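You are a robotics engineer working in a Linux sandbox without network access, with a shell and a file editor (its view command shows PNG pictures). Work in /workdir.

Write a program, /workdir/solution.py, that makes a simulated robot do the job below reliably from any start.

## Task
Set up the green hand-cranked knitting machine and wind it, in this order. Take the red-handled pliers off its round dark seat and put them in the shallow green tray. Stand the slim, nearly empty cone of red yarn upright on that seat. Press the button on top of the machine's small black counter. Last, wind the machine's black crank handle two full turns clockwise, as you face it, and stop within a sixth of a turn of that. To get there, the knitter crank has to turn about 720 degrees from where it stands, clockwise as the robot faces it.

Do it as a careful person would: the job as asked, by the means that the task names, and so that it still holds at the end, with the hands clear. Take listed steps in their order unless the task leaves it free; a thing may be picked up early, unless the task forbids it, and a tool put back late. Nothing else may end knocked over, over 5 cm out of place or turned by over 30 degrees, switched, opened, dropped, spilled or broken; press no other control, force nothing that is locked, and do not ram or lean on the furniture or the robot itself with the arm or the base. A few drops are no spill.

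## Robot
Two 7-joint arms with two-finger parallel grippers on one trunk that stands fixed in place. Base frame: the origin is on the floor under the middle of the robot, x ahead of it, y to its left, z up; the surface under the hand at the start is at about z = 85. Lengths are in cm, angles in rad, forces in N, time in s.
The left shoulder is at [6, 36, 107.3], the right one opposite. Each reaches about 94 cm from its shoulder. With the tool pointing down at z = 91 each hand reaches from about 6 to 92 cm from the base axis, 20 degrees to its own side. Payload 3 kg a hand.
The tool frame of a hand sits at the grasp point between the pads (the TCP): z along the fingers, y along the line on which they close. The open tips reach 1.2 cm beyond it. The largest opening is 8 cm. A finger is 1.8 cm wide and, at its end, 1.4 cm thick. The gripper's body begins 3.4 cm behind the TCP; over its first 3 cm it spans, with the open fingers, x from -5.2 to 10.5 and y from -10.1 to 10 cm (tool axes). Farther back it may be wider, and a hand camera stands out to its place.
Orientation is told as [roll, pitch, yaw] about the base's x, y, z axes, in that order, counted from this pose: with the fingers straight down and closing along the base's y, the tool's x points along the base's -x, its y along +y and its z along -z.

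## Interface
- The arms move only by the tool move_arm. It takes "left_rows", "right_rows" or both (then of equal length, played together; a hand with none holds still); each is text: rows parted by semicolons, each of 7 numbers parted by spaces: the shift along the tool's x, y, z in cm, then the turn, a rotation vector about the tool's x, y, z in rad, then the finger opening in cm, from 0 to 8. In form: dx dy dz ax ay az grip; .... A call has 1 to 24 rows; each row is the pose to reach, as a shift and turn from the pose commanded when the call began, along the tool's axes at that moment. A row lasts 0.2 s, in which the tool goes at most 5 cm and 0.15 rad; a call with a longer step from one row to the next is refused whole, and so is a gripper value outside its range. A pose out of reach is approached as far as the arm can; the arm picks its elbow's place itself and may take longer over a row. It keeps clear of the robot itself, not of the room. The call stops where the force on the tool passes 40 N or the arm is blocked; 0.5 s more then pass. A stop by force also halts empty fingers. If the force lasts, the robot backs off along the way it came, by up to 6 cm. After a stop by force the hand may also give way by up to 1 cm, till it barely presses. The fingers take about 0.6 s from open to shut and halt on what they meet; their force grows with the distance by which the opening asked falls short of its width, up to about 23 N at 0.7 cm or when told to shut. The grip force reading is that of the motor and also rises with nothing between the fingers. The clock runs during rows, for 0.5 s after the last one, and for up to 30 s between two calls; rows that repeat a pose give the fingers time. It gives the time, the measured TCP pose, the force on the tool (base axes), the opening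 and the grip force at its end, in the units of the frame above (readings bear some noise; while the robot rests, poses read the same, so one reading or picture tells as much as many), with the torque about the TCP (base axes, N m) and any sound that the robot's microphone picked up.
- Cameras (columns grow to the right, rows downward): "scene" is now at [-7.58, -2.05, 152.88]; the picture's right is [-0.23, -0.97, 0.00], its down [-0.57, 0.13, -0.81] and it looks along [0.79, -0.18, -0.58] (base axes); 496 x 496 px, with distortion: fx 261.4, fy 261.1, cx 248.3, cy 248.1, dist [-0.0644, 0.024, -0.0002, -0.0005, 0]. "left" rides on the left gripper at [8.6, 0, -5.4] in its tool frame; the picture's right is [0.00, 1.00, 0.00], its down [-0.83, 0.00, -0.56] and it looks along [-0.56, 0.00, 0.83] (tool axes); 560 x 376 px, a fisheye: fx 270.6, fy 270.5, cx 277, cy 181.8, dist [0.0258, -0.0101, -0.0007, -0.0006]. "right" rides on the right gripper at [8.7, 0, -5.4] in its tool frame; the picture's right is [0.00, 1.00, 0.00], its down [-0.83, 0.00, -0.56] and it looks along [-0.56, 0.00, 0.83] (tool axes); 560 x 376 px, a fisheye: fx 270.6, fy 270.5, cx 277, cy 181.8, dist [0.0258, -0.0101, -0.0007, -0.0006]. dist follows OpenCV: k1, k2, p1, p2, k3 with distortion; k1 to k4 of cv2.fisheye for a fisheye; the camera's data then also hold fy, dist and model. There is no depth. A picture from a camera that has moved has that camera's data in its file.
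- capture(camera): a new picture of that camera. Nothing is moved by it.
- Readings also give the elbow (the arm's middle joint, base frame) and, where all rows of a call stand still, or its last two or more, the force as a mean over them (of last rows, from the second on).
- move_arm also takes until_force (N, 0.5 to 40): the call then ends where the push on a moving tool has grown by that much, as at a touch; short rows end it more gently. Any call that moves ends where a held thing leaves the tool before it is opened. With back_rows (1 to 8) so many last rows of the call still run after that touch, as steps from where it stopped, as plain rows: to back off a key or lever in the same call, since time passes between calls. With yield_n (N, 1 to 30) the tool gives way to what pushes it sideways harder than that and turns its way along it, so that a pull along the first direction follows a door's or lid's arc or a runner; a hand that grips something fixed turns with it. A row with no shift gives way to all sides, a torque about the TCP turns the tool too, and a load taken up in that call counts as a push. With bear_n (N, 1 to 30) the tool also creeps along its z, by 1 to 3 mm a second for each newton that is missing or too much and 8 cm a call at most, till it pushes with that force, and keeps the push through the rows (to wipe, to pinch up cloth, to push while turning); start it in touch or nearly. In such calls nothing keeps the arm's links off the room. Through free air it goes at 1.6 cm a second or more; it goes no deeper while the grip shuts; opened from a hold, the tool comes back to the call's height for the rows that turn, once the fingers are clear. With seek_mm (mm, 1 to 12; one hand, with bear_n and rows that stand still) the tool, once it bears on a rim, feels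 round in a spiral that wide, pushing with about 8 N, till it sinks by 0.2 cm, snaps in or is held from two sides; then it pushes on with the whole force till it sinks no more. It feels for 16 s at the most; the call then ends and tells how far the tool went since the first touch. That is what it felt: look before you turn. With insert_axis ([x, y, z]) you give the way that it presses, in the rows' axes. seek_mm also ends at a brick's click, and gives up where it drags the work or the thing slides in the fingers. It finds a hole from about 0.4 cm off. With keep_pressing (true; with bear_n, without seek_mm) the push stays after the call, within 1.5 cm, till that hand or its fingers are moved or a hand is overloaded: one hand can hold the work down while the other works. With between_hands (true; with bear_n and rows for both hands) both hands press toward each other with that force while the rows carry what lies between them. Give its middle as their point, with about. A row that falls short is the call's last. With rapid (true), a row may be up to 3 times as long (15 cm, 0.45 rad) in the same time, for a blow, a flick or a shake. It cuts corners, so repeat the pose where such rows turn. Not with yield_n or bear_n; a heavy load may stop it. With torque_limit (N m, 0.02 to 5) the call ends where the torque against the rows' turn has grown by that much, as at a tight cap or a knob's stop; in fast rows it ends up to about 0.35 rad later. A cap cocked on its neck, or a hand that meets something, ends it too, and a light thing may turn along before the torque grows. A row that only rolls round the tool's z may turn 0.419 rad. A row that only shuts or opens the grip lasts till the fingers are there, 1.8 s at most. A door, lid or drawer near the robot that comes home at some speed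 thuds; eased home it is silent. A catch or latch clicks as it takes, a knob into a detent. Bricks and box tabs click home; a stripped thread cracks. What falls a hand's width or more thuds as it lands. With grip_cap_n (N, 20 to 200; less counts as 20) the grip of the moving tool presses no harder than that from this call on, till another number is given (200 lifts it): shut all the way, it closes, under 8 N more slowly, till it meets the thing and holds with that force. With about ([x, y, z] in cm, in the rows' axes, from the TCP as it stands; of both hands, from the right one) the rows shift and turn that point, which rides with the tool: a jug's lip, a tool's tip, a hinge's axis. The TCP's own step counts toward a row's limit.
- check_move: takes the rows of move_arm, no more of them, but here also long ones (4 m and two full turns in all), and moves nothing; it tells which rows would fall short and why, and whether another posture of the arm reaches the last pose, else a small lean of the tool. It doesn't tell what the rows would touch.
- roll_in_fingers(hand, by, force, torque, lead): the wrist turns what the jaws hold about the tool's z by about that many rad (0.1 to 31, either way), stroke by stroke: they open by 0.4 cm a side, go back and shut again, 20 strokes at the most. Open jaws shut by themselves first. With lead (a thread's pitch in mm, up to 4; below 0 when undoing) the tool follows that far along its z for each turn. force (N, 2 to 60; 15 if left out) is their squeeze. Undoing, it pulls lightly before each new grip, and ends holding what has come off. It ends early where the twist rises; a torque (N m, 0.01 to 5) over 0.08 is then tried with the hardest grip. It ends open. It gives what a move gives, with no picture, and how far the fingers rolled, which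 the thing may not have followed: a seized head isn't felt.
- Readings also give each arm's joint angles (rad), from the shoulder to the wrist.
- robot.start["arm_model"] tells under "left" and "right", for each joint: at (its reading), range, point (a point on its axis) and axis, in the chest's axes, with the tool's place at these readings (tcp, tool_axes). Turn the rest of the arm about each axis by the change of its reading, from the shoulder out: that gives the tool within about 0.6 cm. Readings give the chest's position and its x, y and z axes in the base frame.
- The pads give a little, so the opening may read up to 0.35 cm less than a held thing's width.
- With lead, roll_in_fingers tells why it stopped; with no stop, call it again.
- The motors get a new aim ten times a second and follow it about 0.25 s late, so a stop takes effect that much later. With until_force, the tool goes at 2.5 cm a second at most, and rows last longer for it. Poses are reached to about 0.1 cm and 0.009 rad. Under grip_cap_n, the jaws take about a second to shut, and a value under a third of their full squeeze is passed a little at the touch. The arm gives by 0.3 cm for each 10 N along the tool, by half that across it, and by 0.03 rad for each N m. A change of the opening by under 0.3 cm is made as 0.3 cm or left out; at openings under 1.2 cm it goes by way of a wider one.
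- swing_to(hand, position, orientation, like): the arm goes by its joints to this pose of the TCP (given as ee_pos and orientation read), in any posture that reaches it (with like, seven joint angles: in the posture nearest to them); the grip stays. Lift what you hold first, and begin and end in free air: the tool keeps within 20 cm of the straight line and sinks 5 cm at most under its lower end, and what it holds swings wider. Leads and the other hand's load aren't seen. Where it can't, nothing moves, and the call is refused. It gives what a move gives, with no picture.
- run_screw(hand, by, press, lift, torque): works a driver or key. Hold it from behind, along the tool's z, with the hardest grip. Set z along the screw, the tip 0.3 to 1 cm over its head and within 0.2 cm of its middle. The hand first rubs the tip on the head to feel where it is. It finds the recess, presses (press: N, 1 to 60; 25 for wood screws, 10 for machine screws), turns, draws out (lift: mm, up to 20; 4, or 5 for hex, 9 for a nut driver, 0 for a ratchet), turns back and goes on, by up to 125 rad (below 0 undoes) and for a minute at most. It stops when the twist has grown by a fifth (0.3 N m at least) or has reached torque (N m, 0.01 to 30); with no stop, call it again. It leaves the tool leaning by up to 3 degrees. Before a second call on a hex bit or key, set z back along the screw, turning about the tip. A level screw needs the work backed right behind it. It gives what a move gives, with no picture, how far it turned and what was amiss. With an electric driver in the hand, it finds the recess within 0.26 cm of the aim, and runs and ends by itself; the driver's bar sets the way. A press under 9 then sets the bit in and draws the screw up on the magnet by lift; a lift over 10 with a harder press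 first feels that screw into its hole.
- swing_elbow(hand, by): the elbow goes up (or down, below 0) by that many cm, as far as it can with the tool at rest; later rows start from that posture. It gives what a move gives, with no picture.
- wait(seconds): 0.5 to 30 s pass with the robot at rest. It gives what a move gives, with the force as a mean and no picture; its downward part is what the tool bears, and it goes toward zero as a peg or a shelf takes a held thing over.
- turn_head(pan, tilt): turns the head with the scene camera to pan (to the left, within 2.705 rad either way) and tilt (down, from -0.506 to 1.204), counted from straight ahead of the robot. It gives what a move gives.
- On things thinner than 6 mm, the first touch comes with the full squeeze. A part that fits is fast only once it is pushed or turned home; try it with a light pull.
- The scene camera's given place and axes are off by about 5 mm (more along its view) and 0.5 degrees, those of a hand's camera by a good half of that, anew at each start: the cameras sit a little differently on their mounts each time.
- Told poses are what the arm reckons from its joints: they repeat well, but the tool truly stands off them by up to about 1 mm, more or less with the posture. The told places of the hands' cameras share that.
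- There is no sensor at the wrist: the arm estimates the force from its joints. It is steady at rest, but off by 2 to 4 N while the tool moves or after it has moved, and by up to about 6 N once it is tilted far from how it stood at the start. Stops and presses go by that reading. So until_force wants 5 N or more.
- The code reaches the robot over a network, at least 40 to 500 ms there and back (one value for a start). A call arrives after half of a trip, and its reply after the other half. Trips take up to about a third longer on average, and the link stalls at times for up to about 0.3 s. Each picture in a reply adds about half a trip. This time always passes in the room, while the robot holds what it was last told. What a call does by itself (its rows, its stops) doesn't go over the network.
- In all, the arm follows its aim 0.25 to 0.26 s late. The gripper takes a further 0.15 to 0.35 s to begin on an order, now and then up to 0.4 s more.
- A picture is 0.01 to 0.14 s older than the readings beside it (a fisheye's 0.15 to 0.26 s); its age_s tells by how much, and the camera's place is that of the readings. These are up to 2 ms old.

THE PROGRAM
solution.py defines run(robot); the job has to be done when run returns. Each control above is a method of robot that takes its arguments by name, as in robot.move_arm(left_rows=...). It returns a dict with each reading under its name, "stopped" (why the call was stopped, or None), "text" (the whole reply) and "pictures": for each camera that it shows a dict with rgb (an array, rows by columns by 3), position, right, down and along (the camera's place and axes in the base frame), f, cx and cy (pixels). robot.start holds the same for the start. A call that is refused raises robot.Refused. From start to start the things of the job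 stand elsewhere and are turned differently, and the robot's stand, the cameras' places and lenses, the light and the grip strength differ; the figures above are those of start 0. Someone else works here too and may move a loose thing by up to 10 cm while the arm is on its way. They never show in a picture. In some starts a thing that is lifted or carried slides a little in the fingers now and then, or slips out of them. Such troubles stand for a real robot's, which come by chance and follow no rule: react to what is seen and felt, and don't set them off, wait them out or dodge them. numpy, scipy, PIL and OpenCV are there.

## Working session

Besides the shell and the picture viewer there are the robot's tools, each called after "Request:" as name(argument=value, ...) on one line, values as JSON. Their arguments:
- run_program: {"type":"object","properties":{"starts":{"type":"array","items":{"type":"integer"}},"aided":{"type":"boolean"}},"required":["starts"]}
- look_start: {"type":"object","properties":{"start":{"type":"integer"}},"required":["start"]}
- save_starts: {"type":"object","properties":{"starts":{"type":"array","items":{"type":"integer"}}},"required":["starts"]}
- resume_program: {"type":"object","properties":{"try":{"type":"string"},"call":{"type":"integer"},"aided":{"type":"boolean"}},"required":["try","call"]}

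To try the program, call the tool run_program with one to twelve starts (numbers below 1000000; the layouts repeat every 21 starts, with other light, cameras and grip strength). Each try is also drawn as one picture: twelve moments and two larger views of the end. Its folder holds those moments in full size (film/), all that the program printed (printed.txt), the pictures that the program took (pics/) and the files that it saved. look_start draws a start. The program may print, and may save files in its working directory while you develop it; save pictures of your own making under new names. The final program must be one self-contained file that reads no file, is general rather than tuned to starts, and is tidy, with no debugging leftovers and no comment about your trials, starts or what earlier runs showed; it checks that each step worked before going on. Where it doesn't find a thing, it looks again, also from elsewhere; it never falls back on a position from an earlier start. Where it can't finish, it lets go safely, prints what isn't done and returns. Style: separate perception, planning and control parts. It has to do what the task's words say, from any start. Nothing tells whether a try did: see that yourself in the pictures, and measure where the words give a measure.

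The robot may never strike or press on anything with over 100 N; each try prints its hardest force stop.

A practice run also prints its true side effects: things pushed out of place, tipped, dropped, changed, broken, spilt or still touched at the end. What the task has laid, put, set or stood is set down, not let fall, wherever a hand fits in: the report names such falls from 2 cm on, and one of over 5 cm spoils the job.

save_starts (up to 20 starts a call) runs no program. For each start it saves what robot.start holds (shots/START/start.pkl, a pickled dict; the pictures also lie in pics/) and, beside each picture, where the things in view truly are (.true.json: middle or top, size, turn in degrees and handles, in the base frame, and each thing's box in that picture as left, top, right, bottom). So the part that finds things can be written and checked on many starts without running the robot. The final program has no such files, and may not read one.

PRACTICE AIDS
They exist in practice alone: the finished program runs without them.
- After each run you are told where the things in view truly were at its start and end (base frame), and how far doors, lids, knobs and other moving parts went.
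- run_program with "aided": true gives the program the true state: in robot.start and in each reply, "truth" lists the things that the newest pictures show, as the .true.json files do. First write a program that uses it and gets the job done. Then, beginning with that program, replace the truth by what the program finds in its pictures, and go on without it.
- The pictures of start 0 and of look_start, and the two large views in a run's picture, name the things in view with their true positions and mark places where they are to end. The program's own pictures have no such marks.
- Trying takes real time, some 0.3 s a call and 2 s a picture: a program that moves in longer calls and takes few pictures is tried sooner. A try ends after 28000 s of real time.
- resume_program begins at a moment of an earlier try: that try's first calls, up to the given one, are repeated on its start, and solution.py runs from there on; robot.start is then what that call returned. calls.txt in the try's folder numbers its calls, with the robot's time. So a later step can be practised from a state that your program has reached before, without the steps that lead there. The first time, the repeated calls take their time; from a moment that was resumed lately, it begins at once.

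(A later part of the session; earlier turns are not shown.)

```bash
cd /workdir && sed -n 470,881p src/c_plan.py
```

```text
        gap = points[:, 2] - self.floor

        def outside(*excess):
            return np.sqrt(sum(np.maximum(e, 0) ** 2 for e in excess)) + np.minimum(np.maximum.reduce(excess), 0)

        for pose, low, high in self.boxes:
            local = pose.local(points)
            gap = np.minimum(gap, outside(*np.maximum(low - local, local - high).T))
        for foot, low, high, radius in self.drums:
            x, y, z = (points - foot).T
            gap = np.minimum(gap, outside(np.hypot(x, y) - radius, np.maximum(low - z, z - high)))
        for a, b, radius in self.rods:
            t = np.clip((points - a) @ (b - a) / ((b - a) @ (b - a)), 0, 1)
            gap = np.minimum(gap, np.linalg.norm(points - a - t[:, None] * (b - a), axis=1) - radius)
        for body in self.bodies:
            near = (np.abs(points - body[:, :3].mean(0)) < np.ptp(body[:, :3], axis=0) + 16).all(1)
            if near.any():
                gap[near] = np.minimum(gap[near], (cdist(points[near], body[:, :3]) - body[:, 3]).min(1))
        return (gap.reshape(shape) - spheres[..., 3]).min(-1)


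class Planner:
    """Plans for one arm, from the posture it is in. Later attempts at a step vary their choices."""

    def __init__(self, arm, posture, scene, other_arm, attempt=0):
        self.arm, self.posture, self.scene, self.other_arm = arm, posture, scene, other_arm
        self.random, self.variety = np.random.default_rng(attempt), 0.3 * (attempt % 10)

    def room(self, *without):
        return Room(self.scene, self.other_arm, without)

    def outward(self, point):
        return bearing(point - self.arm.shoulder)

    def self_clearance(self, q):
        """Gap between the wrist or hand and the robot's own arm base, upper arm and head post."""
        links = self.arm.links(q)
        ends = carried(np.array([(0, 0, -4, 11), (0, 0, -22, 10)]), *links[-1])
        base = np.hypot(*np.moveaxis(ends[..., :2] - self.arm.shoulder[:2], -1, 0))
        base = np.hypot(base, np.maximum(ends[..., 2] - self.arm.shoulder[2], 0)) - 12
        upper = np.linalg.norm(ends[..., :3] - (links[2][0] + 16 * links[2][1][..., 2])[..., None, :], axis=-1) - 9
        limbs = self.arm.spheres(q, HAND_SPHERES[-12:])
        post = np.hypot(limbs[..., 0] + 8, limbs[..., 1]) - limbs[..., 3] - 10
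        return np.minimum((np.minimum(base, upper) - ends[..., 3]).min(-1), post.min(-1))

    def best_start(self, room, path, starts=None, least_gap=2.0):
        """Cost and posture in which to begin a path so that the arm can follow it freely, or None."""
        if starts is None:
            starts = self.arm.postures(path[0])
            if not len(starts) or not len(self.arm.postures(path[-1])):
                return None
            starts = starts[room.clearance(self.arm.spheres(starts)) > 2]
            starts = starts[np.argsort(self.posture_cost(starts))[:60]]
            starts = starts[::max(1, len(starts) // 20)]
        if not len(starts):
            return None
        trail, good = self.arm.follow(starts, path)
        if not good.any():
            return None
        trail = trail[::-2][::-1, good]
        gap = np.minimum(room.clearance(self.arm.spheres(trail)), self.self_clearance(trail) + least_gap).min(0)
        cost = (self.posture_cost(starts[good]) + 0.3 * np.maximum(7 - gap, 0)
                + 4 * np.maximum(0.4 - self.arm.slack(trail).min(0), 0) + self.variety * self.random.random())
        cost[gap < least_gap] = np.inf
        return (cost.min(), starts[good][cost.argmin()]) if np.isfinite(cost.min()) else None

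    def can_follow(self, path, *without):
        """Whether the arm gets along a path from its present posture."""
        return self.best_start(self.room(*without), path, self.posture[None], 1.0) is not None

    def posture_cost(self, q):
        """Low for postures near the present one with the elbow up."""
        elbow = self.arm.links(q)[3][0][..., 2] - self.arm.shoulder[2]
        return (0.25 * np.abs(q - self.posture) @ JOINT_COST + 0.03 * np.maximum(15 - elbow, 0)
                + 0.3 * np.maximum(np.abs(q[..., [0, 2, 4]]) - 1.3, 0).sum(-1))

    def hand_fits(self, room, path, gap, body=0.3, fingers=0.05):
        return (room.clearance(along(path, HAND_SPHERES)).min() > body
                and room.clearance(along(path, finger_spheres(gap))).min() > fingers)

    def withdrawn(self, q, inward, up):
        """A posture with its hand drawn toward the shoulder and lifted, if the arm can do that."""
        tool = self.arm.tool(q)
        way = up * Z - inward * turn(2, self.outward(tool.p)) @ X
        trail, good = self.arm.follow(q[None], line(tool, tool.moved(way), 4.0))
        return trail[-1, 0] if good[0] else q

    def swing(self, goal, gap, load=None, without=()):
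        """Postures that lead to a goal by straight joint moves through free air, or None."""
        room, start = self.room(*without), self.posture
        extra = np.vstack([HAND_SPHERES, finger_spheres(gap)] + ([] if load is None else [load]))

        def margin(q):
            hand = self.arm.links(q)[-1][0]
            in_bounds = np.minimum(hand - WORK_SPACE[0], WORK_SPACE[1] - hand).min(-1)
            gaps = room.clearance(self.arm.spheres(q, extra)), self.self_clearance(q) + 4, in_bounds
            return np.minimum.reduce(gaps)

        ends = np.array([start, goal])
        wanted = 3.5 - 2 * self.variety
        at_ends = np.minimum(margin(ends) - 0.7, wanted)

        def free(a, b):
            q = np.linspace(a, b, int(np.abs(b - a).max() / 0.04) + 2)
            away = np.abs(q[:, None] - ends).max(-1)
            return (margin(q) > np.minimum((at_ends + 6 * away).min(1), wanted)).all()

        if free(start, goal):
            return [goal]
        options = []
        for inward, up in ((8, 10), (18, 18)):
            near = [self.withdrawn(q, inward, up) for q in ends]
            far = [self.withdrawn(q, 8, 14) for q in near]
            options += [near[1:], near[:1], near, [far[1], near[1]], [near[0], far[0]]]
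        for count, spread in ((1, 0.2), (1, 0.5), (2, 0.3), (2, 0.8)):
            batch = []
            for _ in range(60):
                shares = np.sort(self.random.random(count))[:, None]
                vias = start + shares * (goal - start) + self.random.normal(0, spread, (count, 7))
                vias[:, 1] -= self.random.random(count) * 0.9 * np.sign(vias[:, 1] + 0.8)
                batch.append(list(np.clip(vias, self.arm.low + 0.15, self.arm.high - 0.15)))
            options += sorted(batch, key=lambda v: (np.abs(np.diff([start, *v, goal], axis=0)) @ JOINT_COST).sum())
        for vias in options:
            stops = [start, *vias, goal]
            if (margin(np.array(stops))[1:-1] > wanted).all() and all(free(a, b) for a, b in zip(stops, stops[1:])):
                return stops[1:]
        return None

    def viewpoints(self, target, distance):
        """(cost, posture) pairs from which the hand's camera has a free view of a point, best first."""
        room, found = self.room(), []
        for side, slant, over in itertools.product((0, -0.6, 0.6, -1.3, 1.3), (0.2, 0.45, 0.7, 0.95), (True, False)):
            sight = turn(2, self.outward(target) + side) @ turn(1, -slant) @ -Z
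            axes = aimed(self.outward(target) + side, slant + (0.72 if over else -0.72), over)
            eye = target - distance * sight
            pose = Pose(eye - axes @ CAMERA_PLACE, axes)
            if (self.hand_fits(room, [pose], OPEN, 5, 5)
                    and room.clearance(beads(eye, target - 11 * sight, 8, 3.5)) > 0
                    and (start := self.best_start(room, [pose]))):
                found.append((start[0] + 1.5 * slant + 0.4 * abs(side), start[1]))
        return sorted(found, key=lambda option: option[0])

    def visit(self, cargo, tool, gap, room, spare=0.05):
        """Cost and posture for coming at a tool pose from its standoff, or None."""
        path = cargo.approach(tool)
        if not len(self.arm.postures(tool)) or not self.hand_fits(room, path, gap, fingers=spare):
            return None
        return self.best_start(room, path)

    def short_of_tray(self, path, load):
        """How many poses of a path leave a held thing still well beside the tray."""
        places = self.scene.tray.local(along(path, load)[..., :3])
        return np.argmax((np.abs(places[..., :2]) - TRAY_OUTER).max(-1).min(-1) < 3.0)

    def lip_gap(self, tool, load):
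        """How far a thing that lies beside the tray is from the lip, which it could catch as it is lifted."""
        places = self.scene.tray.local(tool(load[:, :3]))
        beyond = (np.abs(places[:, :2]) - TRAY_OUTER).max(1)
        beside = (places[:, 2] < TRAY_RIM - 0.3) & (beyond.min() > -1.2)
        return (beyond - load[:, 3])[beside].min(initial=np.inf)

    def unhooking(self, room, start, grip):
        """A short free path that draws a thing well away from that lip, barely off the bench; empty if it is."""
        load, lying = grip.load, start * grip.hold.inverse()

        def cost(end):
            return 5 * max(2.0 - self.lip_gap(end, load), 0) + end.distance(start) + 6 * end.angle(start)

        if staying := cost(start):
            ends = [Pose(start.p + shift, turn(2, twist) @ start.R)
                    for shift in rings([(0.4, way) for way in range(1, 6)], count=16) for twist in (0, 0.4, -0.4)]
            for end in sorted((end for end in ends if cost(end) < staying), key=cost):
                path = [*line(start, end, 0.5, 0.05), end]
                if self.comes_free(room, lying, grip, path) and self.hand_fits(room, path, grip.width, 0.1, -0.2):
                    return path
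        return []

    def carries(self, cargo, grip, start, end):
        """Ways to carry a thing from one tool pose to another, low and short ones first.

        Each is three legs: up, across, down. Ways that pass the standing cone closely come last.
        """
        room, cone = self.room(cargo.name), self.scene.cone
        load = np.vstack([grip.load, finger_spheres(grip.release)])
        freeing = self.unhooking(room, start, grip)
        start = freeing[-1] if freeing else start
        rising = start.R @ end.R.T @ Z
        righting = unit(np.cross(rising, Z)) * np.arccos(np.clip(rising[2], -1, 1))
        spin = rotvec(end.R @ (rotation(righting) @ start.R).T)[2]
        middle = (start.p + end.p) / 2
        inward = unit((self.arm.shoulder - middle) * (1, 1, 0))
        vias = [middle] + [middle + reach * turn(2, angle) @ inward
                           for reach in (8, 16, 26) for angle in np.arange(0, 6.2, np.pi / 4)]
        options = []
        for via, angle in itertools.product(vias, (spin, spin - np.copysign(2 * np.pi, spin))):
            if abs(angle) > 4.4:
                continue
            length = np.linalg.norm(via - start.p) + np.linalg.norm(end.p - via)
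            shares = np.linspace(0, 1, int(max(length / 2.0, (abs(angle) + np.linalg.norm(righting)) / 0.09)) + 2)
            axes = turn(2, shares * angle) @ rotation(shares[:, None] * righting) @ start.R
            bend = (0, np.clip(np.linalg.norm(via - start.p) / max(length, 1e-3), 0.01, 0.99), 1)
            places = np.column_stack([np.interp(shares, bend, c) for c in zip(start.p, via, end.p)])
            hanging = carried(load, np.zeros_like(places), axes)
            places[:, 2] = room.floor + SEAT_TOP + grip.sag - (hanging[..., 2] - hanging[..., 3]).min(1)
            swept = carried(np.vstack([load, HAND_SPHERES]), places, axes)
            berth = np.inf if cargo is CONE else np.hypot(*(swept[..., :2] - cone(8 * Z)[:2]).T).min()
            options += [(length + 6 * height + 10 * abs(angle) + 4 * np.clip(10 - berth, 0, 5),
                         places + height * Z, axes) for height in cargo.heights]
        for _, places, axes in sorted(options, key=lambda option: option[0]):
            if (room.clearance(carried(load, places, axes)).min() < 1.0
                    or room.clearance(carried(HAND_SPHERES, places, axes)).min() < 1.5):
                continue
            across = [Pose(p, R) for p, R in zip(places, axes)]
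            up, down = freeing + line(start, across[0], 1.5), line(across[-1], end, 1.5)
            if room.clearance(along(up + down, HAND_SPHERES)).min() > 0.2:
                yield up, across[1:], down

    def landings(self, cargo, grip, start):
        """(cost, tool pose, posture) in which a grip can set a thing down at one of its goals, best first."""
        room, found = self.room(cargo.name), []
        for cost, goal in cargo.goals(self.scene, grip):
            tool = goal * grip.hold
            if visit := self.visit(cargo, tool, grip.release, room):
                found.append((cost + visit[0] + 0.3 * start.angle(tool), tool, visit[1]))
        return sorted(found, key=lambda landing: landing[0])

    def picks(self, cargo, spare, count=25):
        """The best (cost, posture, grip) for taking a thing; room beside the fingers counts."""
        pose, room, free_room, found = getattr(self.scene, cargo.name), self.room(), self.room(cargo.name), []
        costs, grips = zip(*cargo.grips(self.scene))
        fingers = np.vstack([along([pose * grip.reach], finger_spheres(grip.opening)) for grip in grips])
        costs = np.array(costs) + 8 * np.maximum(0.75 - room.clearance(fingers + (0, 0, 0.6, 0)), 0)
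        costs[room.clearance(fingers) < spare] = np.inf
        for i in np.argsort(costs):
            if np.isinf(costs[i]) or (len(found) >= count and costs[i] > min(pick[0] for pick in found)):
                break
            grip, tool = grips[i], pose * grips[i].reach
            if (free_room.clearance(along([tool], grip.stroke))[0] > spare
                    and (visit := self.visit(cargo, tool, grip.opening, room, spare))):
                found.append((costs[i] + visit[0], visit[1], grip))
        return sorted(found, key=lambda pick: pick[0])[:count]

    def transfer(self, cargo, spare=0.05):
        """The best pick from which a thing can be brought to a goal: (cost, posture, grip), or None.

        The fingers keep some room to spare; with less than none they may brush what lies beside it.
        """
        pose, free_room = getattr(self.scene, cargo.name), self.room(cargo.name)
        by_swing, tries = None, 0
        for cost, posture, grip in self.picks(cargo, spare):
            tool = pose * grip.reach
            for end_cost, end, _ in self.landings(cargo, grip, tool)[:4]:
                by_swing = by_swing or (cost + end_cost + 5, posture, grip)
                for up, across, down in itertools.islice(self.carries(cargo, grip, tool, end), 0, 12, 4):
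                    if start := self.best_start(free_room, cargo.approach(tool) + up + across + down):
                        return cost + end_cost, start[1], grip
                    tries += 1
            if tries > 40:
                break
        return by_swing

    def delivery(self, cargo, grip, start):
        """The way from the present pose to a goal with the thing in hand, as its three legs, or None."""
        for _, end, _ in self.landings(cargo, grip, start)[:8]:
            for up, across, down in itertools.islice(self.carries(cargo, grip, start, end), 16):
                if self.can_follow(up + across + down, cargo.name):
                    return up, across, down
        return None

    def shift(self, cargo):
        """Move a thing to where it can be picked: (cost, posture, grip, path in the tool's axes), or None.

        It is slid there, unless it is propped up on something; then it is lifted.
        """
        pose, room, free_room = getattr(self.scene, cargo.name), self.room(), self.room(cargo.name)
        pinches = cargo.pinches(self.scene, self.arm.shoulder)
        for cost, grip in sorted(pinches, key=lambda option: option[0] + self.variety * self.random.random()):
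            pinch, load = pose * grip.reach, grip.load
            play = gap_between(replace(grip, hold=grip.reach).load, finger_spheres(grip.opening))
            if (gap_between(load, HAND_SPHERES) < 0.15 or (play < 0.3 and not grip.rakes)
                    or not self.hand_fits(room, [pinch], grip.opening)
                    or free_room.clearance(along([pinch], grip.stroke))[0] < 0 or not len(self.arm.postures(pinch))):
                continue
            approach = cargo.approach(pinch, 1.0)
            if not (self.comes_free(free_room, pose, grip, [pinch]) and self.hand_fits(room, approach, grip.opening)
                    and self.best_start(free_room, approach)):
                continue
            lift = (TRAY_RIM + 1.5 + grip.sag) * cargo.propped(self.scene) * Z
            for end in self.shift_ends(cargo, pinch, grip, free_room):
                up = line(pinch, pinch.moved(lift), 1.0) if lift.any() else []
                way = up + line(pinch.moved(lift), end.moved(lift), 1.0, 0.06)
                whole = [pinch, *way, end.moved(0.4 * lift)]
                if (self.comes_free(free_room, pose, grip, whole) and self.hand_fits(free_room, whole, grip.opening)
                        and (start := self.best_start(free_room, approach + way))):
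                    return cost + start[0], start[1], grip, [pinch.inverse() * pose for pose in way]
        return None

    @staticmethod
    def comes_free(room, pose, grip, path):
        """Whether a thing that is pinched where it lies and taken along a path only draws away from what is near."""
        course = [tool * grip.hold.inverse() for tool in path]
        gaps = room.clearance(along([pose, *line(pose, course[0]), *course], grip.shape) + (0, 0, 1.0, 0.9))
        return (gaps > np.minimum(np.maximum.accumulate(gaps), 0) - 0.1).all()

    def shift_ends(self, cargo, pinch, grip, room):
        """Tool poses that leave a pinched thing clearly easier to take, and well on the bench, best first."""
        def hardship(tool):
            pose = tool * grip.hold.inverse()
            overhang = FRONT_STRIP_X - self.scene.machine.local(pose(grip.shape[:, :3]))[:, 0].min()
            return cargo.hardship(pose, self.scene, self.arm.shoulder, room) + 0.5 * max(overhang, 0)

        if grip.rakes:
            ends, bar = [pinch.moved(-pull * turn(2, bearing(pinch.R[:, 2]) + swerve) @ X)
                         for pull in (12.5, 10, 7, 4) for swerve in (0, -0.25, 0.25, -0.5, 0.5)], np.inf
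        else:
            axes, bar = cargo.righting(self.scene) @ pinch.R, hardship(pinch) - cargo.least_gain(self.scene)
            ends = [Pose(pinch.p - pull * turn(2, self.outward(pinch.p) + swerve) @ X, turn(2, twist) @ axes)
                    for pull in cargo.pulls(self.scene) for swerve in np.arange(-3, 3.1, 0.5)
                    for twist in (0, 0.35, -0.35, 0.7, -0.7)]
        options = [(hardship(end) + 0.5 * end.angle(pinch), end) for end in ends]
        return [end for cost, end in sorted(options, key=lambda option: option[0]) if cost < bar][:40]

    def press(self, button):
        """The shut fingers over the button: (cost, posture, pose with their tip on it), or None."""
        room, options = self.room("button"), []
        for heading, pitch, over in itertools.product(np.arange(-3, 3.2, 0.5), (0, 0.15, 0.3, 0.45), (True, False)):
            axes = aimed(self.outward(button) + heading, pitch, over)
            low_edge = -np.sign(axes[2, 0]) * min(4 * pitch, 0.7)
            tool = Pose(button - axes @ (low_edge, 0, FINGER_REACH), axes)
            path = [tool.moved(9 * Z), *line(tool.moved(9 * Z), tool)]
            spare = room.clearance(along(path, HAND_SPHERES)).min()
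            if spare > 1.5 and (start := self.best_start(room, path)):
                options.append((start[0] + 4 * pitch + 0.5 * max(3.5 - spare, 0), start[1], tool))
        return min(options, key=lambda option: option[0], default=None)

    def winding(self, angle, span):
        """How to hold the hand for winding on from an angle: (cost, posture, fork), or None."""
        room, options = self.room("crank"), []
        holds = [(3 * abs(droop - 0.3) + 3 * abs(swivel), droop, swivel)
                 for droop in (0.2, 0.35, 0.5, 0.62) for swivel in (0, -0.2, 0.2, -0.4, 0.4)]
        for cost, droop, swivel in sorted(holds):
            if options and min(option[0] for option in options) < cost + 1.5:
                break
            fork = Fork(self.scene.machine, droop, swivel)
            path = [fork.waiting(angle), *fork.entry(angle)]
            for start, end in fork.strokes(angle, angle + span):
                path += fork.reset(path[-1], start, end) + fork.stroke(start, end)
            path += fork.exit(path[-1])
            if self.hand_fits(room, path, Fork.GAP, 1.3, 1.3) and (start := self.best_start(room, path)):
                options.append((cost + start[0], start[1], fork))
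        return min(options, key=lambda option: option[0], default=None)


@dataclass(frozen=True)
class Fork:
    """The open fingers round the crank's handle.

    The handle does not spin on its pin, so it is held loosely and the hand rolls with it, one pad
    always pushing square on. Twice a turn, with the handle at one side, the hand rolls back.
    """
    machine: Pose
    droop: float
    swivel: float
    GAP, DEPTH = 6.0, 1.7

    def at(self, angle, roll=0.0):
        """The tool centred on the handle."""
        axes = aimed(self.swivel, np.pi / 2 - self.droop, True) @ turn(2, roll)
        return self.machine * Pose(handle_point(angle, HANDLE_END + self.DEPTH), axes)

    def pushing(self, angle, roll):
        """The tool with its trailing pad against the handle."""
        tool = self.at(angle, roll)
        ahead = tool.R[:, 1] * np.sign(tool.R[:, 1] @ self.machine.R @ (0, np.cos(angle), np.sin(angle)))
        slope = ahead @ self.machine.R[:, 0]
        upright_share = np.sqrt(1 - slope ** 2)
        bulk = max(self.DEPTH * slope + HANDLE_RADIUS * upright_share,
                   (HANDLE_RADIUS - FINGER_REACH * slope) / upright_share)
        return tool.moved((self.GAP / 2 - bulk) * ahead)

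    def waiting(self, angle):
        return self.at(angle).moved(self.machine.R @ (-5.5, 0, 3))

    def entry(self, angle):
        return line(self.waiting(angle), self.at(angle), 1.0)

    def exit(self, tool):
        angle = crank_angle(self.machine.local(tool.p))
        return line(tool, self.at(angle)) + line(self.at(angle), self.waiting(angle))

    @staticmethod
    def strokes(angle, goal):
        sides = np.pi * (np.arange(np.floor(angle / np.pi), goal / np.pi + 1) + 0.5)
        stops = [angle, *sides[(sides > angle + 0.4) & (sides < goal - 0.4)], goal]
        return list(zip(stops, stops[1:]))

    @staticmethod
    def level_angle(start, end):
        """The angle of a stroke at which the camera is on top."""
        return np.pi * np.round((start + end) / 2 / np.pi)

    def reset(self, tool, start, end):
        """Roll back round the resting handle, to where a stroke begins."""
        level, ready = self.at(start), self.at(start, start - self.level_angle(start, end))
        return line(tool, level, turn_step=0.13) + line(level, ready, turn_step=0.13)

    def stroke(self, start, end):
        """Push the handle from one angle to another, then centre the fingers on it again."""
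        level = self.level_angle(start, end)
        angles = np.linspace(start, end, int((end - start) / 0.11) + 2)
        path = [self.pushing(angle, angle - level) for angle in (start, *angles, end)]
        return path + line(path[-1], self.at(end, end - level), 1.0)
```

```bash
cd /workdir && cat src/d_control.py
```

```text
# =============================================================================
# Control: readings, pictures and elementary moves
# =============================================================================

class Unfinished(Exception):
    """A step that cannot be done."""


class Body:
    """The robot, with its latest readings."""
    MOST_ROWS = 24

    def __init__(self, robot):
        self.robot, self.state = robot, robot.start
        self.arms = {hand: Arm(hand, robot.start["arm_model"][hand], robot.start["chest position"])
                     for hand in HANDS}
        self.opening = {hand: float(np.clip(round(self.gap(hand), 1), 0, OPEN)) for hand in HANDS}

    def tool(self, hand):
        axes = Rotation.from_euler("xyz", self.state[hand + "_orientation"]).as_matrix()
        return Pose(self.state[hand + "_ee_pos"], axes @ FINGERS_DOWN)

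    def posture(self, hand):
        return np.array(self.state[hand + "_joint angles"])

    def gap(self, hand):
        return self.state[hand + "_finger_gap"]

    def force(self, hand):
        return np.array(self.state[hand + "_wrist_force"])

    def held_width(self, hand):
        """The width of what the shut fingers hold, once they press on it; about zero if they are empty."""
        for _ in range(3):
            if self.state[hand + "_finger_force"] < 8:
                self.state = self.robot.wait(seconds=0.6)
        return self.gap(hand)

    def look(self, hand):
        return View(self.robot.capture(camera=hand)["pictures"][hand], self.tool(hand), self.gap(hand))

    def look_round(self, pan, tilt):
        self.state = self.robot.turn_head(pan=float(pan), tilt=float(tilt))
        return View(self.robot.capture(camera="scene")["pictures"]["scene"])

    def follow(self, hand, path, **options):
        """Move the tool through poses, one a row; tells whether nothing stopped it."""
        path = list(path)
        while path:
            origin = self.tool(hand)
            path = line(origin, path[0], 4.5, 0.14) + path[1:]
            poses, path = path[:self.MOST_ROWS], path[self.MOST_ROWS:]
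            rows = [(*origin.local(pose.p), *rotvec(origin.R.T @ pose.R), self.opening[hand]) for pose in poses]
            if not self._play(hand, rows, **options):
                return False
        return True

    def reach(self, hand, pose, step=2.0, **options):
        return self.follow(hand, line(self.tool(hand), pose, step), **options)

    def set_fingers(self, hand, opening):
        if opening != self.opening[hand]:
            self.opening[hand] = opening
            self._play(hand, [(0, 0, 0, 0, 0, 0, opening)] * 2)

    def close_on(self, hand, width):
        """Shut the fingers on a thing of about this width, slowly, so that it can settle between them."""
        openings = np.arange(self.opening[hand], width - 0.4, -0.35)
        self._play(hand, [(0, 0, 0, 0, 0, 0, opening) for opening in openings])
        self.set_fingers(hand, 0.0)

    def lower(self, hand, pose, early=0.0):
        """Bring what the hand holds down to a pose or a little beyond, till it rests; it may touch somewhat early."""
        self.reach(hand, pose.moved((0.8 + early) * Z), 1.0, until_force=7)
        lowest, height = pose.moved(-1.5 * Z), np.inf
        while lowest.p[2] + 0.2 < self.tool(hand).p[2] < height - 0.15:
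            height = self.tool(hand).p[2]
            self.reach(hand, lowest, 0.1, until_force=5)

    def push_down(self, hand, depth, most_force):
        """Press down in small steps, to the stop after a click; tells whether there was a click."""
        rest, clicked = self.force(hand), False
        step = (*self.tool(hand).R.T @ (-0.2 * Z), 0, 0, 0, self.opening[hand])
        for _ in range(round(depth / 0.2)):
            self._play(hand, [step])
            clicked |= "click" in str(self.state.get("heard"))
            if self.force(hand)[2] - rest[2] > (10 if clicked else most_force):
                break
        return clicked

    def _play(self, hand, rows, **options):
        text = "; ".join(" ".join(f"{value:.4f}" for value in row) for row in rows)
        self.state = self.robot.move_arm(**{hand + "_rows": text}, **options)
        return not self.state["stopped"]

    def swing(self, hand, postures):
        """Go by the joints through postures, in short hops; tells whether the arm got there."""
        for goal in postures:
            start = self.posture(hand)
            hops = int(np.abs(goal - start)[:6].max() / 0.9) + 1
            for share in np.arange(1, hops + 1) / hops:
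                posture = start + share * (goal - start)
                tool = self.arms[hand].tool(posture)
                try:
                    self.state = self.robot.swing_to(
                        hand=hand, position=tool.p.tolist(), like=posture.tolist(),
                        orientation=Rotation.from_matrix(tool.R @ FINGERS_DOWN).as_euler("xyz").tolist())
                except self.robot.Refused:
                    continue
                if self.state["stopped"]:
                    return False
            if self.tool(hand).distance(self.arms[hand].tool(goal)) > 3:
                return False
        return True


class Mover:
    """Takes the arms from place to place; while one works, the other is parked."""

    def __init__(self, body, scene):
        self.body, self.scene = body, scene

    def planner(self, hand, attempt=0):
        other_arm = self.body.arms[OTHER[hand]].spheres(PARKED, HAND_SPHERES)
        return Planner(self.body.arms[hand], self.body.posture(hand), self.scene, other_arm, attempt)

    def best_plan(self, plan_with, attempt):
        """The cheaper of the two arms' plans as (hand, *plan), without its cost; or None."""
        plans = [(plan[0], hand, *plan[1:]) for hand in HANDS if (plan := plan_with(self.planner(hand, attempt)))]
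        return min(plans, key=lambda plan: plan[0])[1:] if plans else None

    def fold_arms(self):
        """Park both arms before anything is known of the bench: first inward, then aside."""
        for hand in HANDS:
            folded = self.body.posture(hand)
            folded[1::2] = PARKED[1::2]
            self.body.swing(hand, [folded, PARKED])

    def park(self, hand):
        return np.abs(self.body.posture(hand) - PARKED).max() < 0.35 or self.travel(hand, PARKED)

    def go(self, hand, posture):
        return self.park(OTHER[hand]) and self.travel(hand, posture)

    def travel(self, hand, posture, load=None, without=()):
        for attempt in range(3):
            stops = self.planner(hand, attempt).swing(posture, self.body.opening[hand], load, without)
            if stops and self.body.swing(hand, stops):
                return True
            self.rise(hand, 6)
        return False

    def rise(self, hand, height):
        """Lift the hand, straight up or up and back, whichever is freer."""
        tool, room = self.body.tool(hand), self.planner(hand).room()
        ways = [line(tool, tool.backed(back).moved(height * Z)) for back in (0, height / 2)]
        self.body.follow(hand, max(ways, key=lambda way: min(room.clearance(along(way, HAND_SPHERES)).min(), 1.0)))
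```

```bash
cd /workdir && cat src/b_percept.py
```

```text
# =============================================================================
# Perception: colour classes, and shape models fitted to their silhouettes
# =============================================================================

def ramp(value, no, yes):
    return np.clip((value - no) / (yes - no), 0, 1)


def likeness(rgb, colour):
    """How much each pixel looks like a colour class, from 0 to 1."""
    r, g, b = np.moveaxis(rgb.astype(np.float32) + 4, -1, 0)
    high, low = np.maximum(np.maximum(r, g), b), np.minimum(np.minimum(r, g), b)
    if colour == "enamel":
        terms = ramp(r / g, 0.92, 0.76), ramp(b / g, 1.02, 0.92), ramp(b / g, 0.45, 0.58), ramp(g, 35, 60)
    elif colour == "tray":
        terms = ramp(r / g, 0.75, 0.5), ramp(b / g, 0.72, 0.6), ramp(g, 25, 45)
    elif colour == "yarn":
        terms = ramp(g / r, 0.5, 0.2), ramp(b / r, 0.5, 0.3), ramp(r, 35, 60)
    elif colour == "red":
        terms = ramp(g / r, 0.72, 0.48), ramp((g - b) / r, 0.22, 0.13), ramp(r, 35, 60)
    elif colour == "grip":
        terms = likeness(rgb, "red"), ramp(g / r, 0.1, 0.17)
    elif colour == "steel":
        terms = ramp(low / high, 0.74, 0.86), 0.45 + 0.55 * ramp(high, 85, 135)
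    elif colour == "seat":
        terms = (ramp(low / high, 0.72, 0.86),)
    elif colour == "grey":
        terms = (ramp(low / high - high / 770, 0.56, 0.66),)
    elif colour == "black":
        terms = ramp(high, 105, 65), ramp(high - low, 36, 20)
    else:
        raise ValueError(colour)
    return np.minimum.reduce(terms)


class View:
    """A picture with its camera; for a hand's camera also the tool's pose and opening."""

    def __init__(self, picture, tool=None, gap=8.0):
        self.rgb, self.tool, self.gap = np.ascontiguousarray(picture["rgb"]), tool, gap
        self.camera = Pose(picture["position"],
                           axes_from(np.array(picture["along"]), np.array(picture["right"])))
        self.focal = np.array([picture["f"], picture.get("fy", picture["f"])])
        self.centre = np.array([picture["cx"], picture["cy"]])
        self.dist = np.array(picture["dist"], float)
        self.fisheye = picture["model"] == "fisheye"

    def pixels(self, points):
        """Where points show in the picture, and whether they can be seen there."""
        x, y, z = np.moveaxis(self.camera.local(points), -1, 0)
        off_axis = np.arctan2(np.hypot(x, y), z)
        if self.fisheye:
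            scale = np.polyval([*self.dist[3::-1], 1], off_axis ** 2) * off_axis / (np.hypot(x, y) + 1e-9)
            u, v = x * scale, y * scale
        else:
            k1, k2, p1, p2, k3 = self.dist
            x, y = x / np.maximum(z, 1e-3), y / np.maximum(z, 1e-3)
            r2 = np.minimum(x * x + y * y, 9)
            scale = 1 + r2 * (k1 + r2 * (k2 + r2 * k3))
            u = x * scale + 2 * p1 * x * y + p2 * (r2 + 2 * x * x)
            v = y * scale + 2 * p2 * x * y + p1 * (r2 + 2 * y * y)
        uv = np.stack([u, v], -1) * self.focal + self.centre
        seen = (off_axis < 1.0) & (uv > 1).all(-1) & (uv < np.array(self.rgb.shape[1::-1]) - 2).all(-1)
        if self.tool is not None:
            seen &= ~self._behind_hand(points)
        return uv, seen

    def shows(self, points):
        """Whether most of some points can be seen."""
        return self.pixels(points)[1].mean() > 0.6

    def unfringed(self):
        """The same view, with what shows right next to the pads counted as seen."""
        view = copy(self)
        view.gap += 1.2
        return view

    def _behind_hand(self, points):
        """Whether the own fingers or gripper body cover the way to these points."""
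        eye = self.tool.local(self.camera.p)
        ray = self.tool.local(points) - eye
        covered = np.zeros(ray.shape[:-1], bool)
        for face in (2.3, 1.1, 0.0, -1.1):
            reach = (face - eye[0]) / np.minimum(ray[..., 0], -1e-6)
            y, z = np.abs(eye[1] + reach * ray[..., 1]), eye[2] + reach * ray[..., 2]
            covered |= (z < -3.1) & (y < 11)
            if face < 2:
                out = y - self.gap / 2
                covered |= (z < 1.5) & (out > -0.3) & (out < 1.5 + 0.5 * np.maximum(-z, 0))
        return covered

    def sample(self, points):
        """The picture's colours at a grid of points, and which of them are seen."""
        uv, seen = self.pixels(points)
        uv = np.clip(uv, -10, 5000).astype(np.float32)
        return cv2.remap(self.rgb, uv[..., 0], uv[..., 1], cv2.INTER_LINEAR), seen

    def blobs(self, colour, height, least, join=0.0, hidden=()):
        """Patches of a colour as they would lie at a height, largest first, each as its points."""
        cell = 0.5
        xs, ys = np.meshgrid(np.arange(15, 125, cell), np.arange(-95, 105, cell), indexing="ij")
        grid = np.stack([xs, ys, np.full_like(xs, height)], -1)
        rgb, seen = self.sample(grid)
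        mask = ((likeness(rgb, colour) > 0.5) & seen).astype(np.uint8)
        for solid in hidden:
            rays = solid - self.camera.p
            shade = self.camera.p + rays * (height - self.camera.p[2]) / np.minimum(rays[:, 2:], -0.5)
            corners = ((shade[:, 1::-1] - grid[0, 0, 1::-1]) / cell).astype(np.int32)
            cv2.fillConvexPoly(mask, cv2.convexHull(corners), 0)
        if join:
            lumps = cv2.dilate(mask, np.ones((int(join / cell),) * 2, np.uint8))
        else:
            lumps = mask = cv2.morphologyEx(mask, cv2.MORPH_OPEN, np.ones((5, 5), np.uint8))
        count, labels = cv2.connectedComponents(lumps)
        patches = [grid[(labels == i) & (mask > 0)] for i in range(1, count)]
        return sorted((p for p in patches if len(p) * cell ** 2 >= least), key=len, reverse=True)


class Window:
    """The surroundings of a point, redrawn as a distortion-free picture to paint models into.

    Nothing is known of what lies behind the hidden solids, or behind pixels of the covering colours.
    """

    def __init__(self, view, middle, radius, size=220, hidden=(), covering=()):
        way = middle - view.camera.p
        self.camera = Pose(view.camera.p, axes_from(way, view.camera.R[:, 0]))
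        half_angle = np.arcsin(min(radius / np.linalg.norm(way), 0.85))
        self.size, self.focal = size, size / 2 / np.tan(half_angle)
        u, v = (np.indices((size, size))[::-1] - size / 2) / self.focal
        self.rgb, self.seen = view.sample(self.camera(np.stack([u, v, np.ones_like(u)], -1)))
        self.seen &= self.paint([(solid, None) for solid in hidden])[0] == 0
        for colour in covering:
            cover = (likeness(self.rgb, colour) > 0.5).astype(np.uint8)
            cover = cv2.morphologyEx(cover, cv2.MORPH_OPEN, np.ones((3, 3)))
            self.seen &= cv2.dilate(cover, np.ones((3, 3))) == 0
        self._votes = {}

    def paint(self, parts):
        """An image of colour numbers, from 1, and those colours; later parts cover earlier ones."""
        image, colours = np.zeros((self.size, self.size), np.uint8), list(dict.fromkeys(c for _, c in parts))
        for points, colour in parts:
            local = self.camera.local(points)
            uv = local[:, :2] / np.maximum(local[:, 2:], 1.0) * self.focal + self.size / 2
            hull = cv2.convexHull(np.round(uv * 16).astype(np.int32))
            cv2.fillConvexPoly(image, hull, colours.index(colour) + 1, shift=4)
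        return image, colours

    def votes(self, colour):
        """Per pixel: 1 for this colour, -1 against it, 0 where nothing is known."""
        if colour not in self._votes:
            votes = np.zeros(self.seen.shape) if colour is None else 2 * likeness(self.rgb, colour) - 1
            self._votes[colour] = (votes * self.seen).astype(np.float32)
        return self._votes[colour]

    def score(self, parts):
        image, colours = self.paint(parts)
        return sum(self.votes(colour)[image == number].sum() for number, colour in enumerate(colours, 1))

    def agreement(self, parts, colour):
        """Overlap over union of model and picture for one colour, and the share of the model seen."""
        image, colours = self.paint(parts)
        model, shown = image == colours.index(colour) + 1, self.votes(colour) > 0
        near = cv2.dilate(model.astype(np.uint8), np.ones((self.size // 8,) * 2, np.uint8)) > 0
        union = ((model & self.seen) | (shown & near)).sum()
        return (model & shown).sum() / max(union, 1), (model & self.seen).sum() / max(model.sum(), 1)


def climb(score, start, steps, halvings=5):
    """Pattern search for the values that maximise a score."""
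    best, steps = np.array(start, float), np.array(steps, float)
    top = score(best)
    for _ in range(halvings):
        for _ in range(12):
            before = best
            for move in np.vstack([np.diag(steps), -np.diag(steps)]):
                if move.any() and (value := score(best + move)) > top:
                    best, top = best + move, value
            if best is before:
                break
            if (value := score(2 * best - before)) > top:
                best, top = 2 * best - before, value
        steps = steps / 2
    return best, top


def placed(pose, parts):
    return [(pose(points), colour) for points, colour in parts]


def maximise(score, guesses, steps, tries=4):
    """The values that score highest, searched from the best of some guesses."""
    guesses = sorted(guesses, key=score, reverse=True)[:tries]
    rough = max((climb(score, guess, steps, 2) for guess in guesses), key=lambda found: found[1])
    return climb(score, rough[0], np.array(steps) / 2)[0]


def fit(window, parts, pose_of, guesses, steps, tries=4):
    """The pose at which a rigid model best matches a window."""
    return pose_of(*maximise(lambda values: window.score(placed(pose_of(*values), parts)), guesses, steps, tries))


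def convincing(window, pose, parts, colour, overlap, share=0.35):
    found, seen = window.agreement(placed(pose, parts), colour)
    return found > overlap and seen > share


def pliers_half_parts(side):
    ball = rings([(-0.9, 0.45), (-0.5, 0.87), (0, 1), (0.5, 0.87), (0.9, 0.45)], count=8)
    knots = [ball * r + (x, side * y, z) for x, y, z, r in PLIERS_HANDLE]
    jaw_top = np.array([(x, -side * y, 0.4) for x, w in PLIERS_HEAD for y in (0, w)])
    return [(jaw_top, "steel")] + [(np.vstack(pair), "red") for pair in zip(knots, knots[1:])]


def possible(spread):
    return min(abs(spread), PLIERS_WIDEST)


def pliers_parts(spread):
    return [part for side, parts in PLIERS_HALVES.items() for part in placed(pliers_half(side, spread), parts)]


COUNTER_PARTS = [(box(*COUNTER), "black")]
MACHINE_PARTS = [(box(*PLATE), "enamel"),
                 (rings([(PLATE[1][2], SEAT_RADIUS), (SEAT_TOP, SEAT_RADIUS)]), "seat"), *COUNTER_PARTS]
TRAY_PARTS = [(np.vstack([box((*-np.array(TRAY_OUTER), TRAY_RIM - 0.6), (*TRAY_OUTER, TRAY_RIM)),
                          box((*(-0.5 - np.array(TRAY_INNER)), 0), (*(0.5 + np.array(TRAY_INNER)), 0))]), "tray")]
CONE_PARTS = [(rings(CONE_YARN), "yarn"), (rings(CONE_TUBE), None), (rings(CONE_FOOT), None)]
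PLIERS_HALVES = {side: pliers_half_parts(side) for side in (1, -1)}


def cone_cover(cone):
    """What the cone hides, with a margin; nothing if its place is unknown."""
    return [] if cone is None else [cone(rings([(-0.5, 4.8), (CONE_HEIGHT + 0.7, 3.2)]))]


def pliers_cover(pliers):
    if pliers is None:
        return []
    return [pliers(box((2.5, -1.7, -0.7), (9.2, 1.7, 0.7))), pliers(box((-9.4, -3.2, -1.0), (2.5, 3.2, 1.0)))]


def head_cover(machine):
    """What the machine's head, legs and crank hide."""
    sweep = [handle_point(a, x) for a in np.arange(0, 6.3, 0.5) for x in (HANDLE_END - 1, HANDLE_ROOT)]
    return [machine(rings([(1.6, 11.5), (24, 13), (36, 9)], HEAD_AXIS)), machine(np.array(sweep))]


def find_machine(view):
    """The machine's pose from a picture that shows most of its base plate, or None."""
    for patch in view.blobs("enamel", BENCH_Z + PLATE[1][2], 300, join=3)[:2]:
        middle = np.median(patch, axis=0)
        window = Window(view, middle, 55, size=130)
        guesses = [(middle[0] + dx, middle[1] + dy, yaw)
                   for dx in range(-24, 9, 4) for dy in range(4, 33, 4) for yaw in (-0.4, -0.2, 0, 0.2, 0.4)]
        rough = fit(window, MACHINE_PARTS, lambda x, y, yaw: Pose.flat(x, y, BENCH_Z, yaw), guesses, (2, 2, 0.06))
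        if machine := refine_machine(view, rough):
            return machine
    return None


def refine_machine(view, guess, hidden=()):
    """The machine's pose near a guess, from its plate, seat and counter, or None."""
    window = Window(view, guess((0, -14, 2)), 34, size=340, hidden=[*head_cover(guess), *hidden])
    machine = fit(window, MACHINE_PARTS, lambda x, y, yaw: Pose.flat(x, y, guess.p[2], yaw),
                  [(*guess.p[:2], guess.yaw)], (0.8, 0.8, 0.02))
    return machine if convincing(window, machine, MACHINE_PARTS, "enamel", 0.65, 0.15) else None


def find_button(view, machine):
    """The top of the button, from the counter's outline, or None."""
    window = Window(view, machine(BUTTON - 2 * Z), 8)
    pose = fit(window, COUNTER_PARTS, lambda x, y: machine.moved((x, y, 0)), [(0, 0)], (0.4, 0.4))
    good = convincing(window, pose, COUNTER_PARTS, "black", 0.6, 0.7) and pose.distance(machine) < 1.5
    return pose(BUTTON) if good else None


def find_crank(view, machine):
    """The crank's angle, clockwise from the bottom, or None."""
    rod = rings([(HANDLE_END, HANDLE_RADIUS), (HANDLE_ROOT, 0.9 * HANDLE_RADIUS)])[:, ::-1]
    window = Window(view, machine(((HANDLE_END + HANDLE_ROOT) / 2, *CRANK_AXIS)), 11,
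                    hidden=[machine(box(np.array(COUNTER[0]) - 0.5, np.array(COUNTER[1]) + (0.5, 0.5, 1.3)))])

    def pose_of(angle):
        return machine * Pose(handle_point(angle, 0))

    handle = fit(window, [(rod, "black")], pose_of, np.arange(0, 6.28, 0.07)[:, None], (0.04,))
    return crank_angle(machine.local(handle.p)) if convincing(window, handle, [(rod, "black")], "black", 0.45) else None


def find_tray(view, guess=None):
    """The tray's pose, or None; with a guess, only near that. Things may cover much of it."""
    if guess is not None:
        searches = [(guess.p + TRAY_RIM * Z, [(*guess.p[:2], guess.yaw)])]
    else:
        middles = [np.median(patch, axis=0) for patch in view.blobs("tray", BENCH_Z + TRAY_RIM, 40, join=6)[:3]]
        searches = [(m, list(itertools.product(m[0] + np.arange(-6, 7, 3), m[1] + np.arange(-6, 7, 3),
                                               np.arange(0, 3.1, 0.26)))) for m in middles]
    for middle, guesses in searches:
        window = Window(view, middle, 19, size=300, covering=("red", "grey", "black"))
        tray = fit(window, TRAY_PARTS, lambda x, y, yaw: Pose.flat(x, y, BENCH_Z, yaw), guesses, (1.5, 1.5, 0.1), 16)
        if convincing(window, tray, TRAY_PARTS, "tray", 0.86, 0.25):
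            return tray
    return None


@dataclass
class Sighting:
    """The pliers' pose and spread as fitted to a window."""
    window: Window
    pose: Pose
    spread: float

    def score(self):
        return self.window.score(placed(self.pose, pliers_parts(self.spread)))

    def convinces(self, overlap):
        return convincing(self.window, self.pose, pliers_parts(self.spread), "red", overlap, 0.5)

    def agrees(self, other):
        return self.pose.distance(other.pose) < 4 and abs(wrap(self.pose.yaw - other.pose.yaw)) < 0.5

    def parallax(self, other):
        return np.linalg.norm(unit(self.window.camera.p - self.pose.p) - unit(other.window.camera.p - self.pose.p))


def find_pliers(view, machine, tray=None, cone=None, guess=None):
    """A sighting of the pliers, or None. They are looked for near a guess first.

    They are taken to lie level or, failing that and by the tray, to lean on its wall.
    """
    hidden = cone_cover(cone)
    if guess is not None:
        window = Window(view, guess(-X), 12, size=320, hidden=hidden)
        found = fit_lying_pliers(window, machine, tray, guess(-3.5 * X), [guess.yaw])
        if found.pose.distance(guess) < 1.5 and found.convinces(0.6):
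            return found
    for patch in view.blobs("grip", machine.p[2] + 2, 4, join=4, hidden=hidden)[:6]:
        if np.ptp(patch, axis=0).max() > 24:
            continue
        height = surface_under(patch.mean(0), machine, tray) + PLIERS_RISE
        ray = patch.mean(0) - view.camera.p
        middle = view.camera.p + ray * (height - view.camera.p[2]) / ray[2]
        window = Window(view, middle, 15, size=320, hidden=hidden)
        fit_rolled = partial(fit_lying_pliers, window, machine, tray, middle, np.arange(0, 6.28, 0.2))
        found = fit_rolled(0.0)
        if tray is not None and np.linalg.norm(middle - tray.p) < 20 and not found.convinces(0.55):
            leaning = max(map(fit_rolled, (-1.2, -0.7, 0.7, 1.2)), key=Sighting.score)
            if leaning.convinces(0.55):
                return leaning
        if found.convinces(0.4):
            return found
    return None


def track_pliers(view, pose, spread, cone=None):
    """A sighting of pliers that lie nearly as they were seen before, or None."""
    found = shift_pliers(Window(view, pose(-X), 12, size=320, hidden=cone_cover(cone)), pose, [(0, 0, 0, spread)])
    return found if found.pose.distance(pose) < 1.5 and found.convinces(0.55) else None


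def shift_pliers(window, pose, guesses):
    """Fit the pliers at a given height and lean. A guess is a shift in x and y, a turn and the spread."""
    def pose_of(x, y, yaw):
        return Pose(pose(-3.5 * X) + (x, y, 0), turn(2, yaw) @ pose.R) * Pose(3.5 * X)

    def score(values):
        return window.score(placed(pose_of(*values[:3]), pliers_parts(possible(values[3]))))

    *values, spread = maximise(score, guesses, (0.8, 0.8, 0.1, 0.08), 6)
    return Sighting(window, pose_of(*values), possible(spread))


def fit_lying_pliers(window, machine, tray, handles, yaws, roll=0.0):
    """Pliers that lie on the bench, plate, seat or tray, with their handles' middle near a point."""
    def laid(pose, support):
        height = surface_under(support, machine, tray) + PLIERS_RISE + 1.6 * abs(np.sin(roll))
        return pose.moved((height - pose.p[2]) * Z)

    rough = shift_pliers(window, laid(Pose(handles + 3.5 * X, turn(0, roll)), handles),
                         [(0, 0, yaw, spread) for yaw in yaws for spread in (0, 0.2, 0.4)])
    return shift_pliers(window, laid(rough.pose, rough.pose(X)), [(0, 0, 0, rough.spread)])


def surely_level(view, sighting, machine, tray):
    """Whether pliers lie where nothing can prop them up: well on the machine's plate, or well in the tray."""
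    if not (is_level(sighting.pose) and sighting.convinces(0.66)):
        return False
    outline = sighting.pose(np.vstack([points for points, _ in pliers_parts(sighting.spread)]))
    if all(surface_under(sighting.pose(x * X), machine) > machine.p[2] for x in (-2, 4)):
        return not (np.abs(machine.local(outline) - BUTTON)[:, :2] < (3, 4.5)).all(1).any()
    return sighting.pose.distance(tray) < TRAY_INNER[1] and within_tray(view, outline, tray)


def within_tray(view, points, guess):
    """Whether points lie over the floor of the tray as this picture shows it, and show clear of its rim."""
    tray = find_tray(view, guess)
    if tray is None:
        return False
    eye, points = tray.local(view.camera.p), tray.local(points)
    at_rim = eye + (points - eye) * (TRAY_RIM - eye[2]) / (points[:, 2:] - eye[2])
    return (np.maximum(np.abs(at_rim), np.abs(points) - 0.3)[:, :2] < TRAY_INNER).all()


def fit_leaning_pliers(sightings, machine, tray):
    """From sightings made from different places, the pliers as they truly lie, level or propped up."""
    first, windows = sightings[0], [sighting.window for sighting in sightings]
    handles = Pose(first.pose(-3.5 * X), turn(2, first.pose.yaw))

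    def pose_of(values):
        return handles * Pose(values[:3], rotation(values[3:6])) * Pose(3.5 * X)

    def score(values):
        pose = pose_of(values)
        parts = placed(pose, pliers_parts(possible(values[6])))
        ends = pose([(-8, -2, 0), (-8, 2, 0), (0, 0, 0), (8, 0, 0)])
        sunk = np.maximum(surface_under(ends, machine, tray) + 0.1 - ends[:, 2], 0).sum()
        return sum(window.score(parts) for window in windows) - 1000 * sunk

    rising = unit(handles.local(first.window.camera.p))
    guesses = [(*rise * rising, roll, pitch, 0, first.spread) for rise in (0, 1.2, 2.4, 3.6)
               for roll in (0, -0.4, 0.4, -0.9, 0.9) for pitch in (0, -0.25, 0.25)]
    values = maximise(score, guesses, (0.6, 0.6, 0.6, 0.15, 0.08, 0.06, 0.06), 8)
    if is_level(first.pose) and values[2] < 0.9 and abs(values[3]) < 0.22 and abs(values[4]) < 0.08:
        return first
    return Sighting(first.window, pose_of(values), possible(values[6]))


def find_held_pliers(view, guess, cone):
    """The pose of the shut pliers between the fingers, where they may have slid or tipped from a guess, or None."""
    handles = [part for part in pliers_parts(0.0) if part[1] == "red"]
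    window = Window(view.unfringed(), view.camera(10 * Z), 6.5, size=260, hidden=cone_cover(cone))
    guesses = [(0, 0, z, 0, pitch, 0) for z in (0, -0.7) for pitch in np.arange(-0.9, 1.0, 0.1)]
    pliers = fit(window, handles, lambda x, y, z, *twist: guess * Pose((x, y, z), rotation(twist)),
                 guesses, (0.3, 0.15, 0.3, 0.06, 0.06, 0.03))
    return pliers if convincing(window, pliers, handles, "red", 0.58, 0.5) else None


def cone_parts(window, cone):
    """The yarn, and over it the bare end of the tube that faces the camera."""
    yarn, top, foot = CONE_PARTS
    eye = cone.local(window.camera.p)[2]
    return [yarn, top] if eye > CONE_TUBE[0][0] else [yarn, foot] if eye < CONE_YARN[0][0] else [yarn]


def cone_score(window, cone):
    return window.score(placed(cone, cone_parts(window, cone)))


def fit_cone(window, pose_of, guesses, steps):
    return pose_of(*maximise(lambda values: cone_score(window, pose_of(*values)), guesses, steps))


def convincing_cone(window, cone, overlap, share):
    return convincing(window, cone, cone_parts(window, cone), "yarn", overlap, share)


def fit_resting_cone(window, machine, places):
    """The cone as it stands, lies or leans near some places; the plainer poses go first where the match is close."""
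    def tipped(x, y, ahead, aside):
        return propped_cone(x, y, np.arctan2(aside, ahead), min(np.hypot(ahead, aside), 1.35), machine)

    places, yaws = [place[:2] for place in places], np.arange(0, 6.28, 0.3)
    found = []
    for handicap, pose_of, guesses, steps in (
            (1.04, partial(standing_cone, machine=machine), places, (1.2, 1.2)),
            (1.03, partial(lying_cone, machine=machine), [(*p, yaw) for p in places for yaw in yaws], (1.2, 1.2, 0.12)),
            (1.01, tipped, [(*p, 0, 0) for p in places], (1.0, 1.0, 0.1, 0.1)),
            (1.0, tipped, [(*p, tilt * np.cos(yaw), tilt * np.sin(yaw))
                           for p in places for yaw in yaws for tilt in (0.7, 1.1)], (1.2, 1.2, 0.12, 0.12))):
        cone = fit_cone(window, pose_of, guesses, steps)
        if convincing_cone(window, cone, 0.93, 0.3):
            return cone
        found.append((handicap * cone_score(window, cone), cone))
    return max(found, key=lambda option: option[0])[1]


def find_cone(view, machine, guess=None):
    """The pose of the cone, standing or fallen, or None. It is looked for near a guess first."""
    if guess is not None and view.shows(guess(rings(CONE_YARN))):
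        middle = guess(CONE_BALANCE * Z)
        window = Window(view, middle, 14)
        cone = fit_resting_cone(window, machine, [middle])
        if cone.distance(guess) < 3 and convincing_cone(window, cone, 0.82, 0.3):
            return cone
    for patch in view.blobs("yarn", machine.p[2] + 5, 30)[:4]:
        ray = np.median(patch, axis=0) - view.camera.p
        spots = [view.camera.p + ray * (z - view.camera.p[2]) / ray[2] for z in machine.p[2] + np.array([4, 6, 9, 12])]
        if machine.local(spots[2])[1] > NEIGHBOUR_Y:
            continue
        window = Window(view, spots[2], 17)
        cone = fit_resting_cone(window, machine, spots)
        if convincing_cone(window, cone, 0.75, 0.5 if upright(cone) else 0.75):
            return cone
    return None


def find_held_cone(view, guess):
    """The pose of the cone between the fingers, where it may have slid or tipped from a guess, or None.

    It is told from the outline of the tube's dark bore within its light rim.
    """
    top, across = guess * Pose(CONE_HEIGHT * Z), view.tool.R[:, 1]
    if top.local(view.camera.p)[2] < 1 or not view.shows(top.p[None]):
        return None
    sight = axes_from(top.p - view.camera.p, across)

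    def top_of(x, y, z, tip):
        return Pose(top.p + sight @ (x, y, z), rotation(tip * across) @ top.R)

    def contrast(values, offsets=(0.04, 0.08, 0.13)):
        circles = rings([(0, CONE_BORE + side * offset) for side in (-1, 1) for offset in offsets], count=40)
        bore, rim = view.sample(top_of(*values)(circles).reshape(2, -1, 3))[0].sum(-1) + 10.0
        return np.clip(np.log(rim / bore), -0.3, 1.0).mean()

    lever, axis = top.distance(view.tool), top.R[:, 2]
    guesses = [(*(ahead * np.cross(across, axis) + aside * across + (length - lever) * axis) @ sight,
                np.arctan2(ahead, length))
               for ahead in np.arange(-2.5, 2.6, 0.25) for aside in (-0.3, 0, 0.3) for length in np.arange(1, 7, 0.25)]
    guesses = sorted(guesses, key=partial(contrast, offsets=(0.2,)))[-12:]
    values = maximise(contrast, guesses, (0.12, 0.12, 0.4, 0.08), 12)
    return top_of(*values) * Pose(-CONE_HEIGHT * Z) if contrast(values) > 0.3 else None
```

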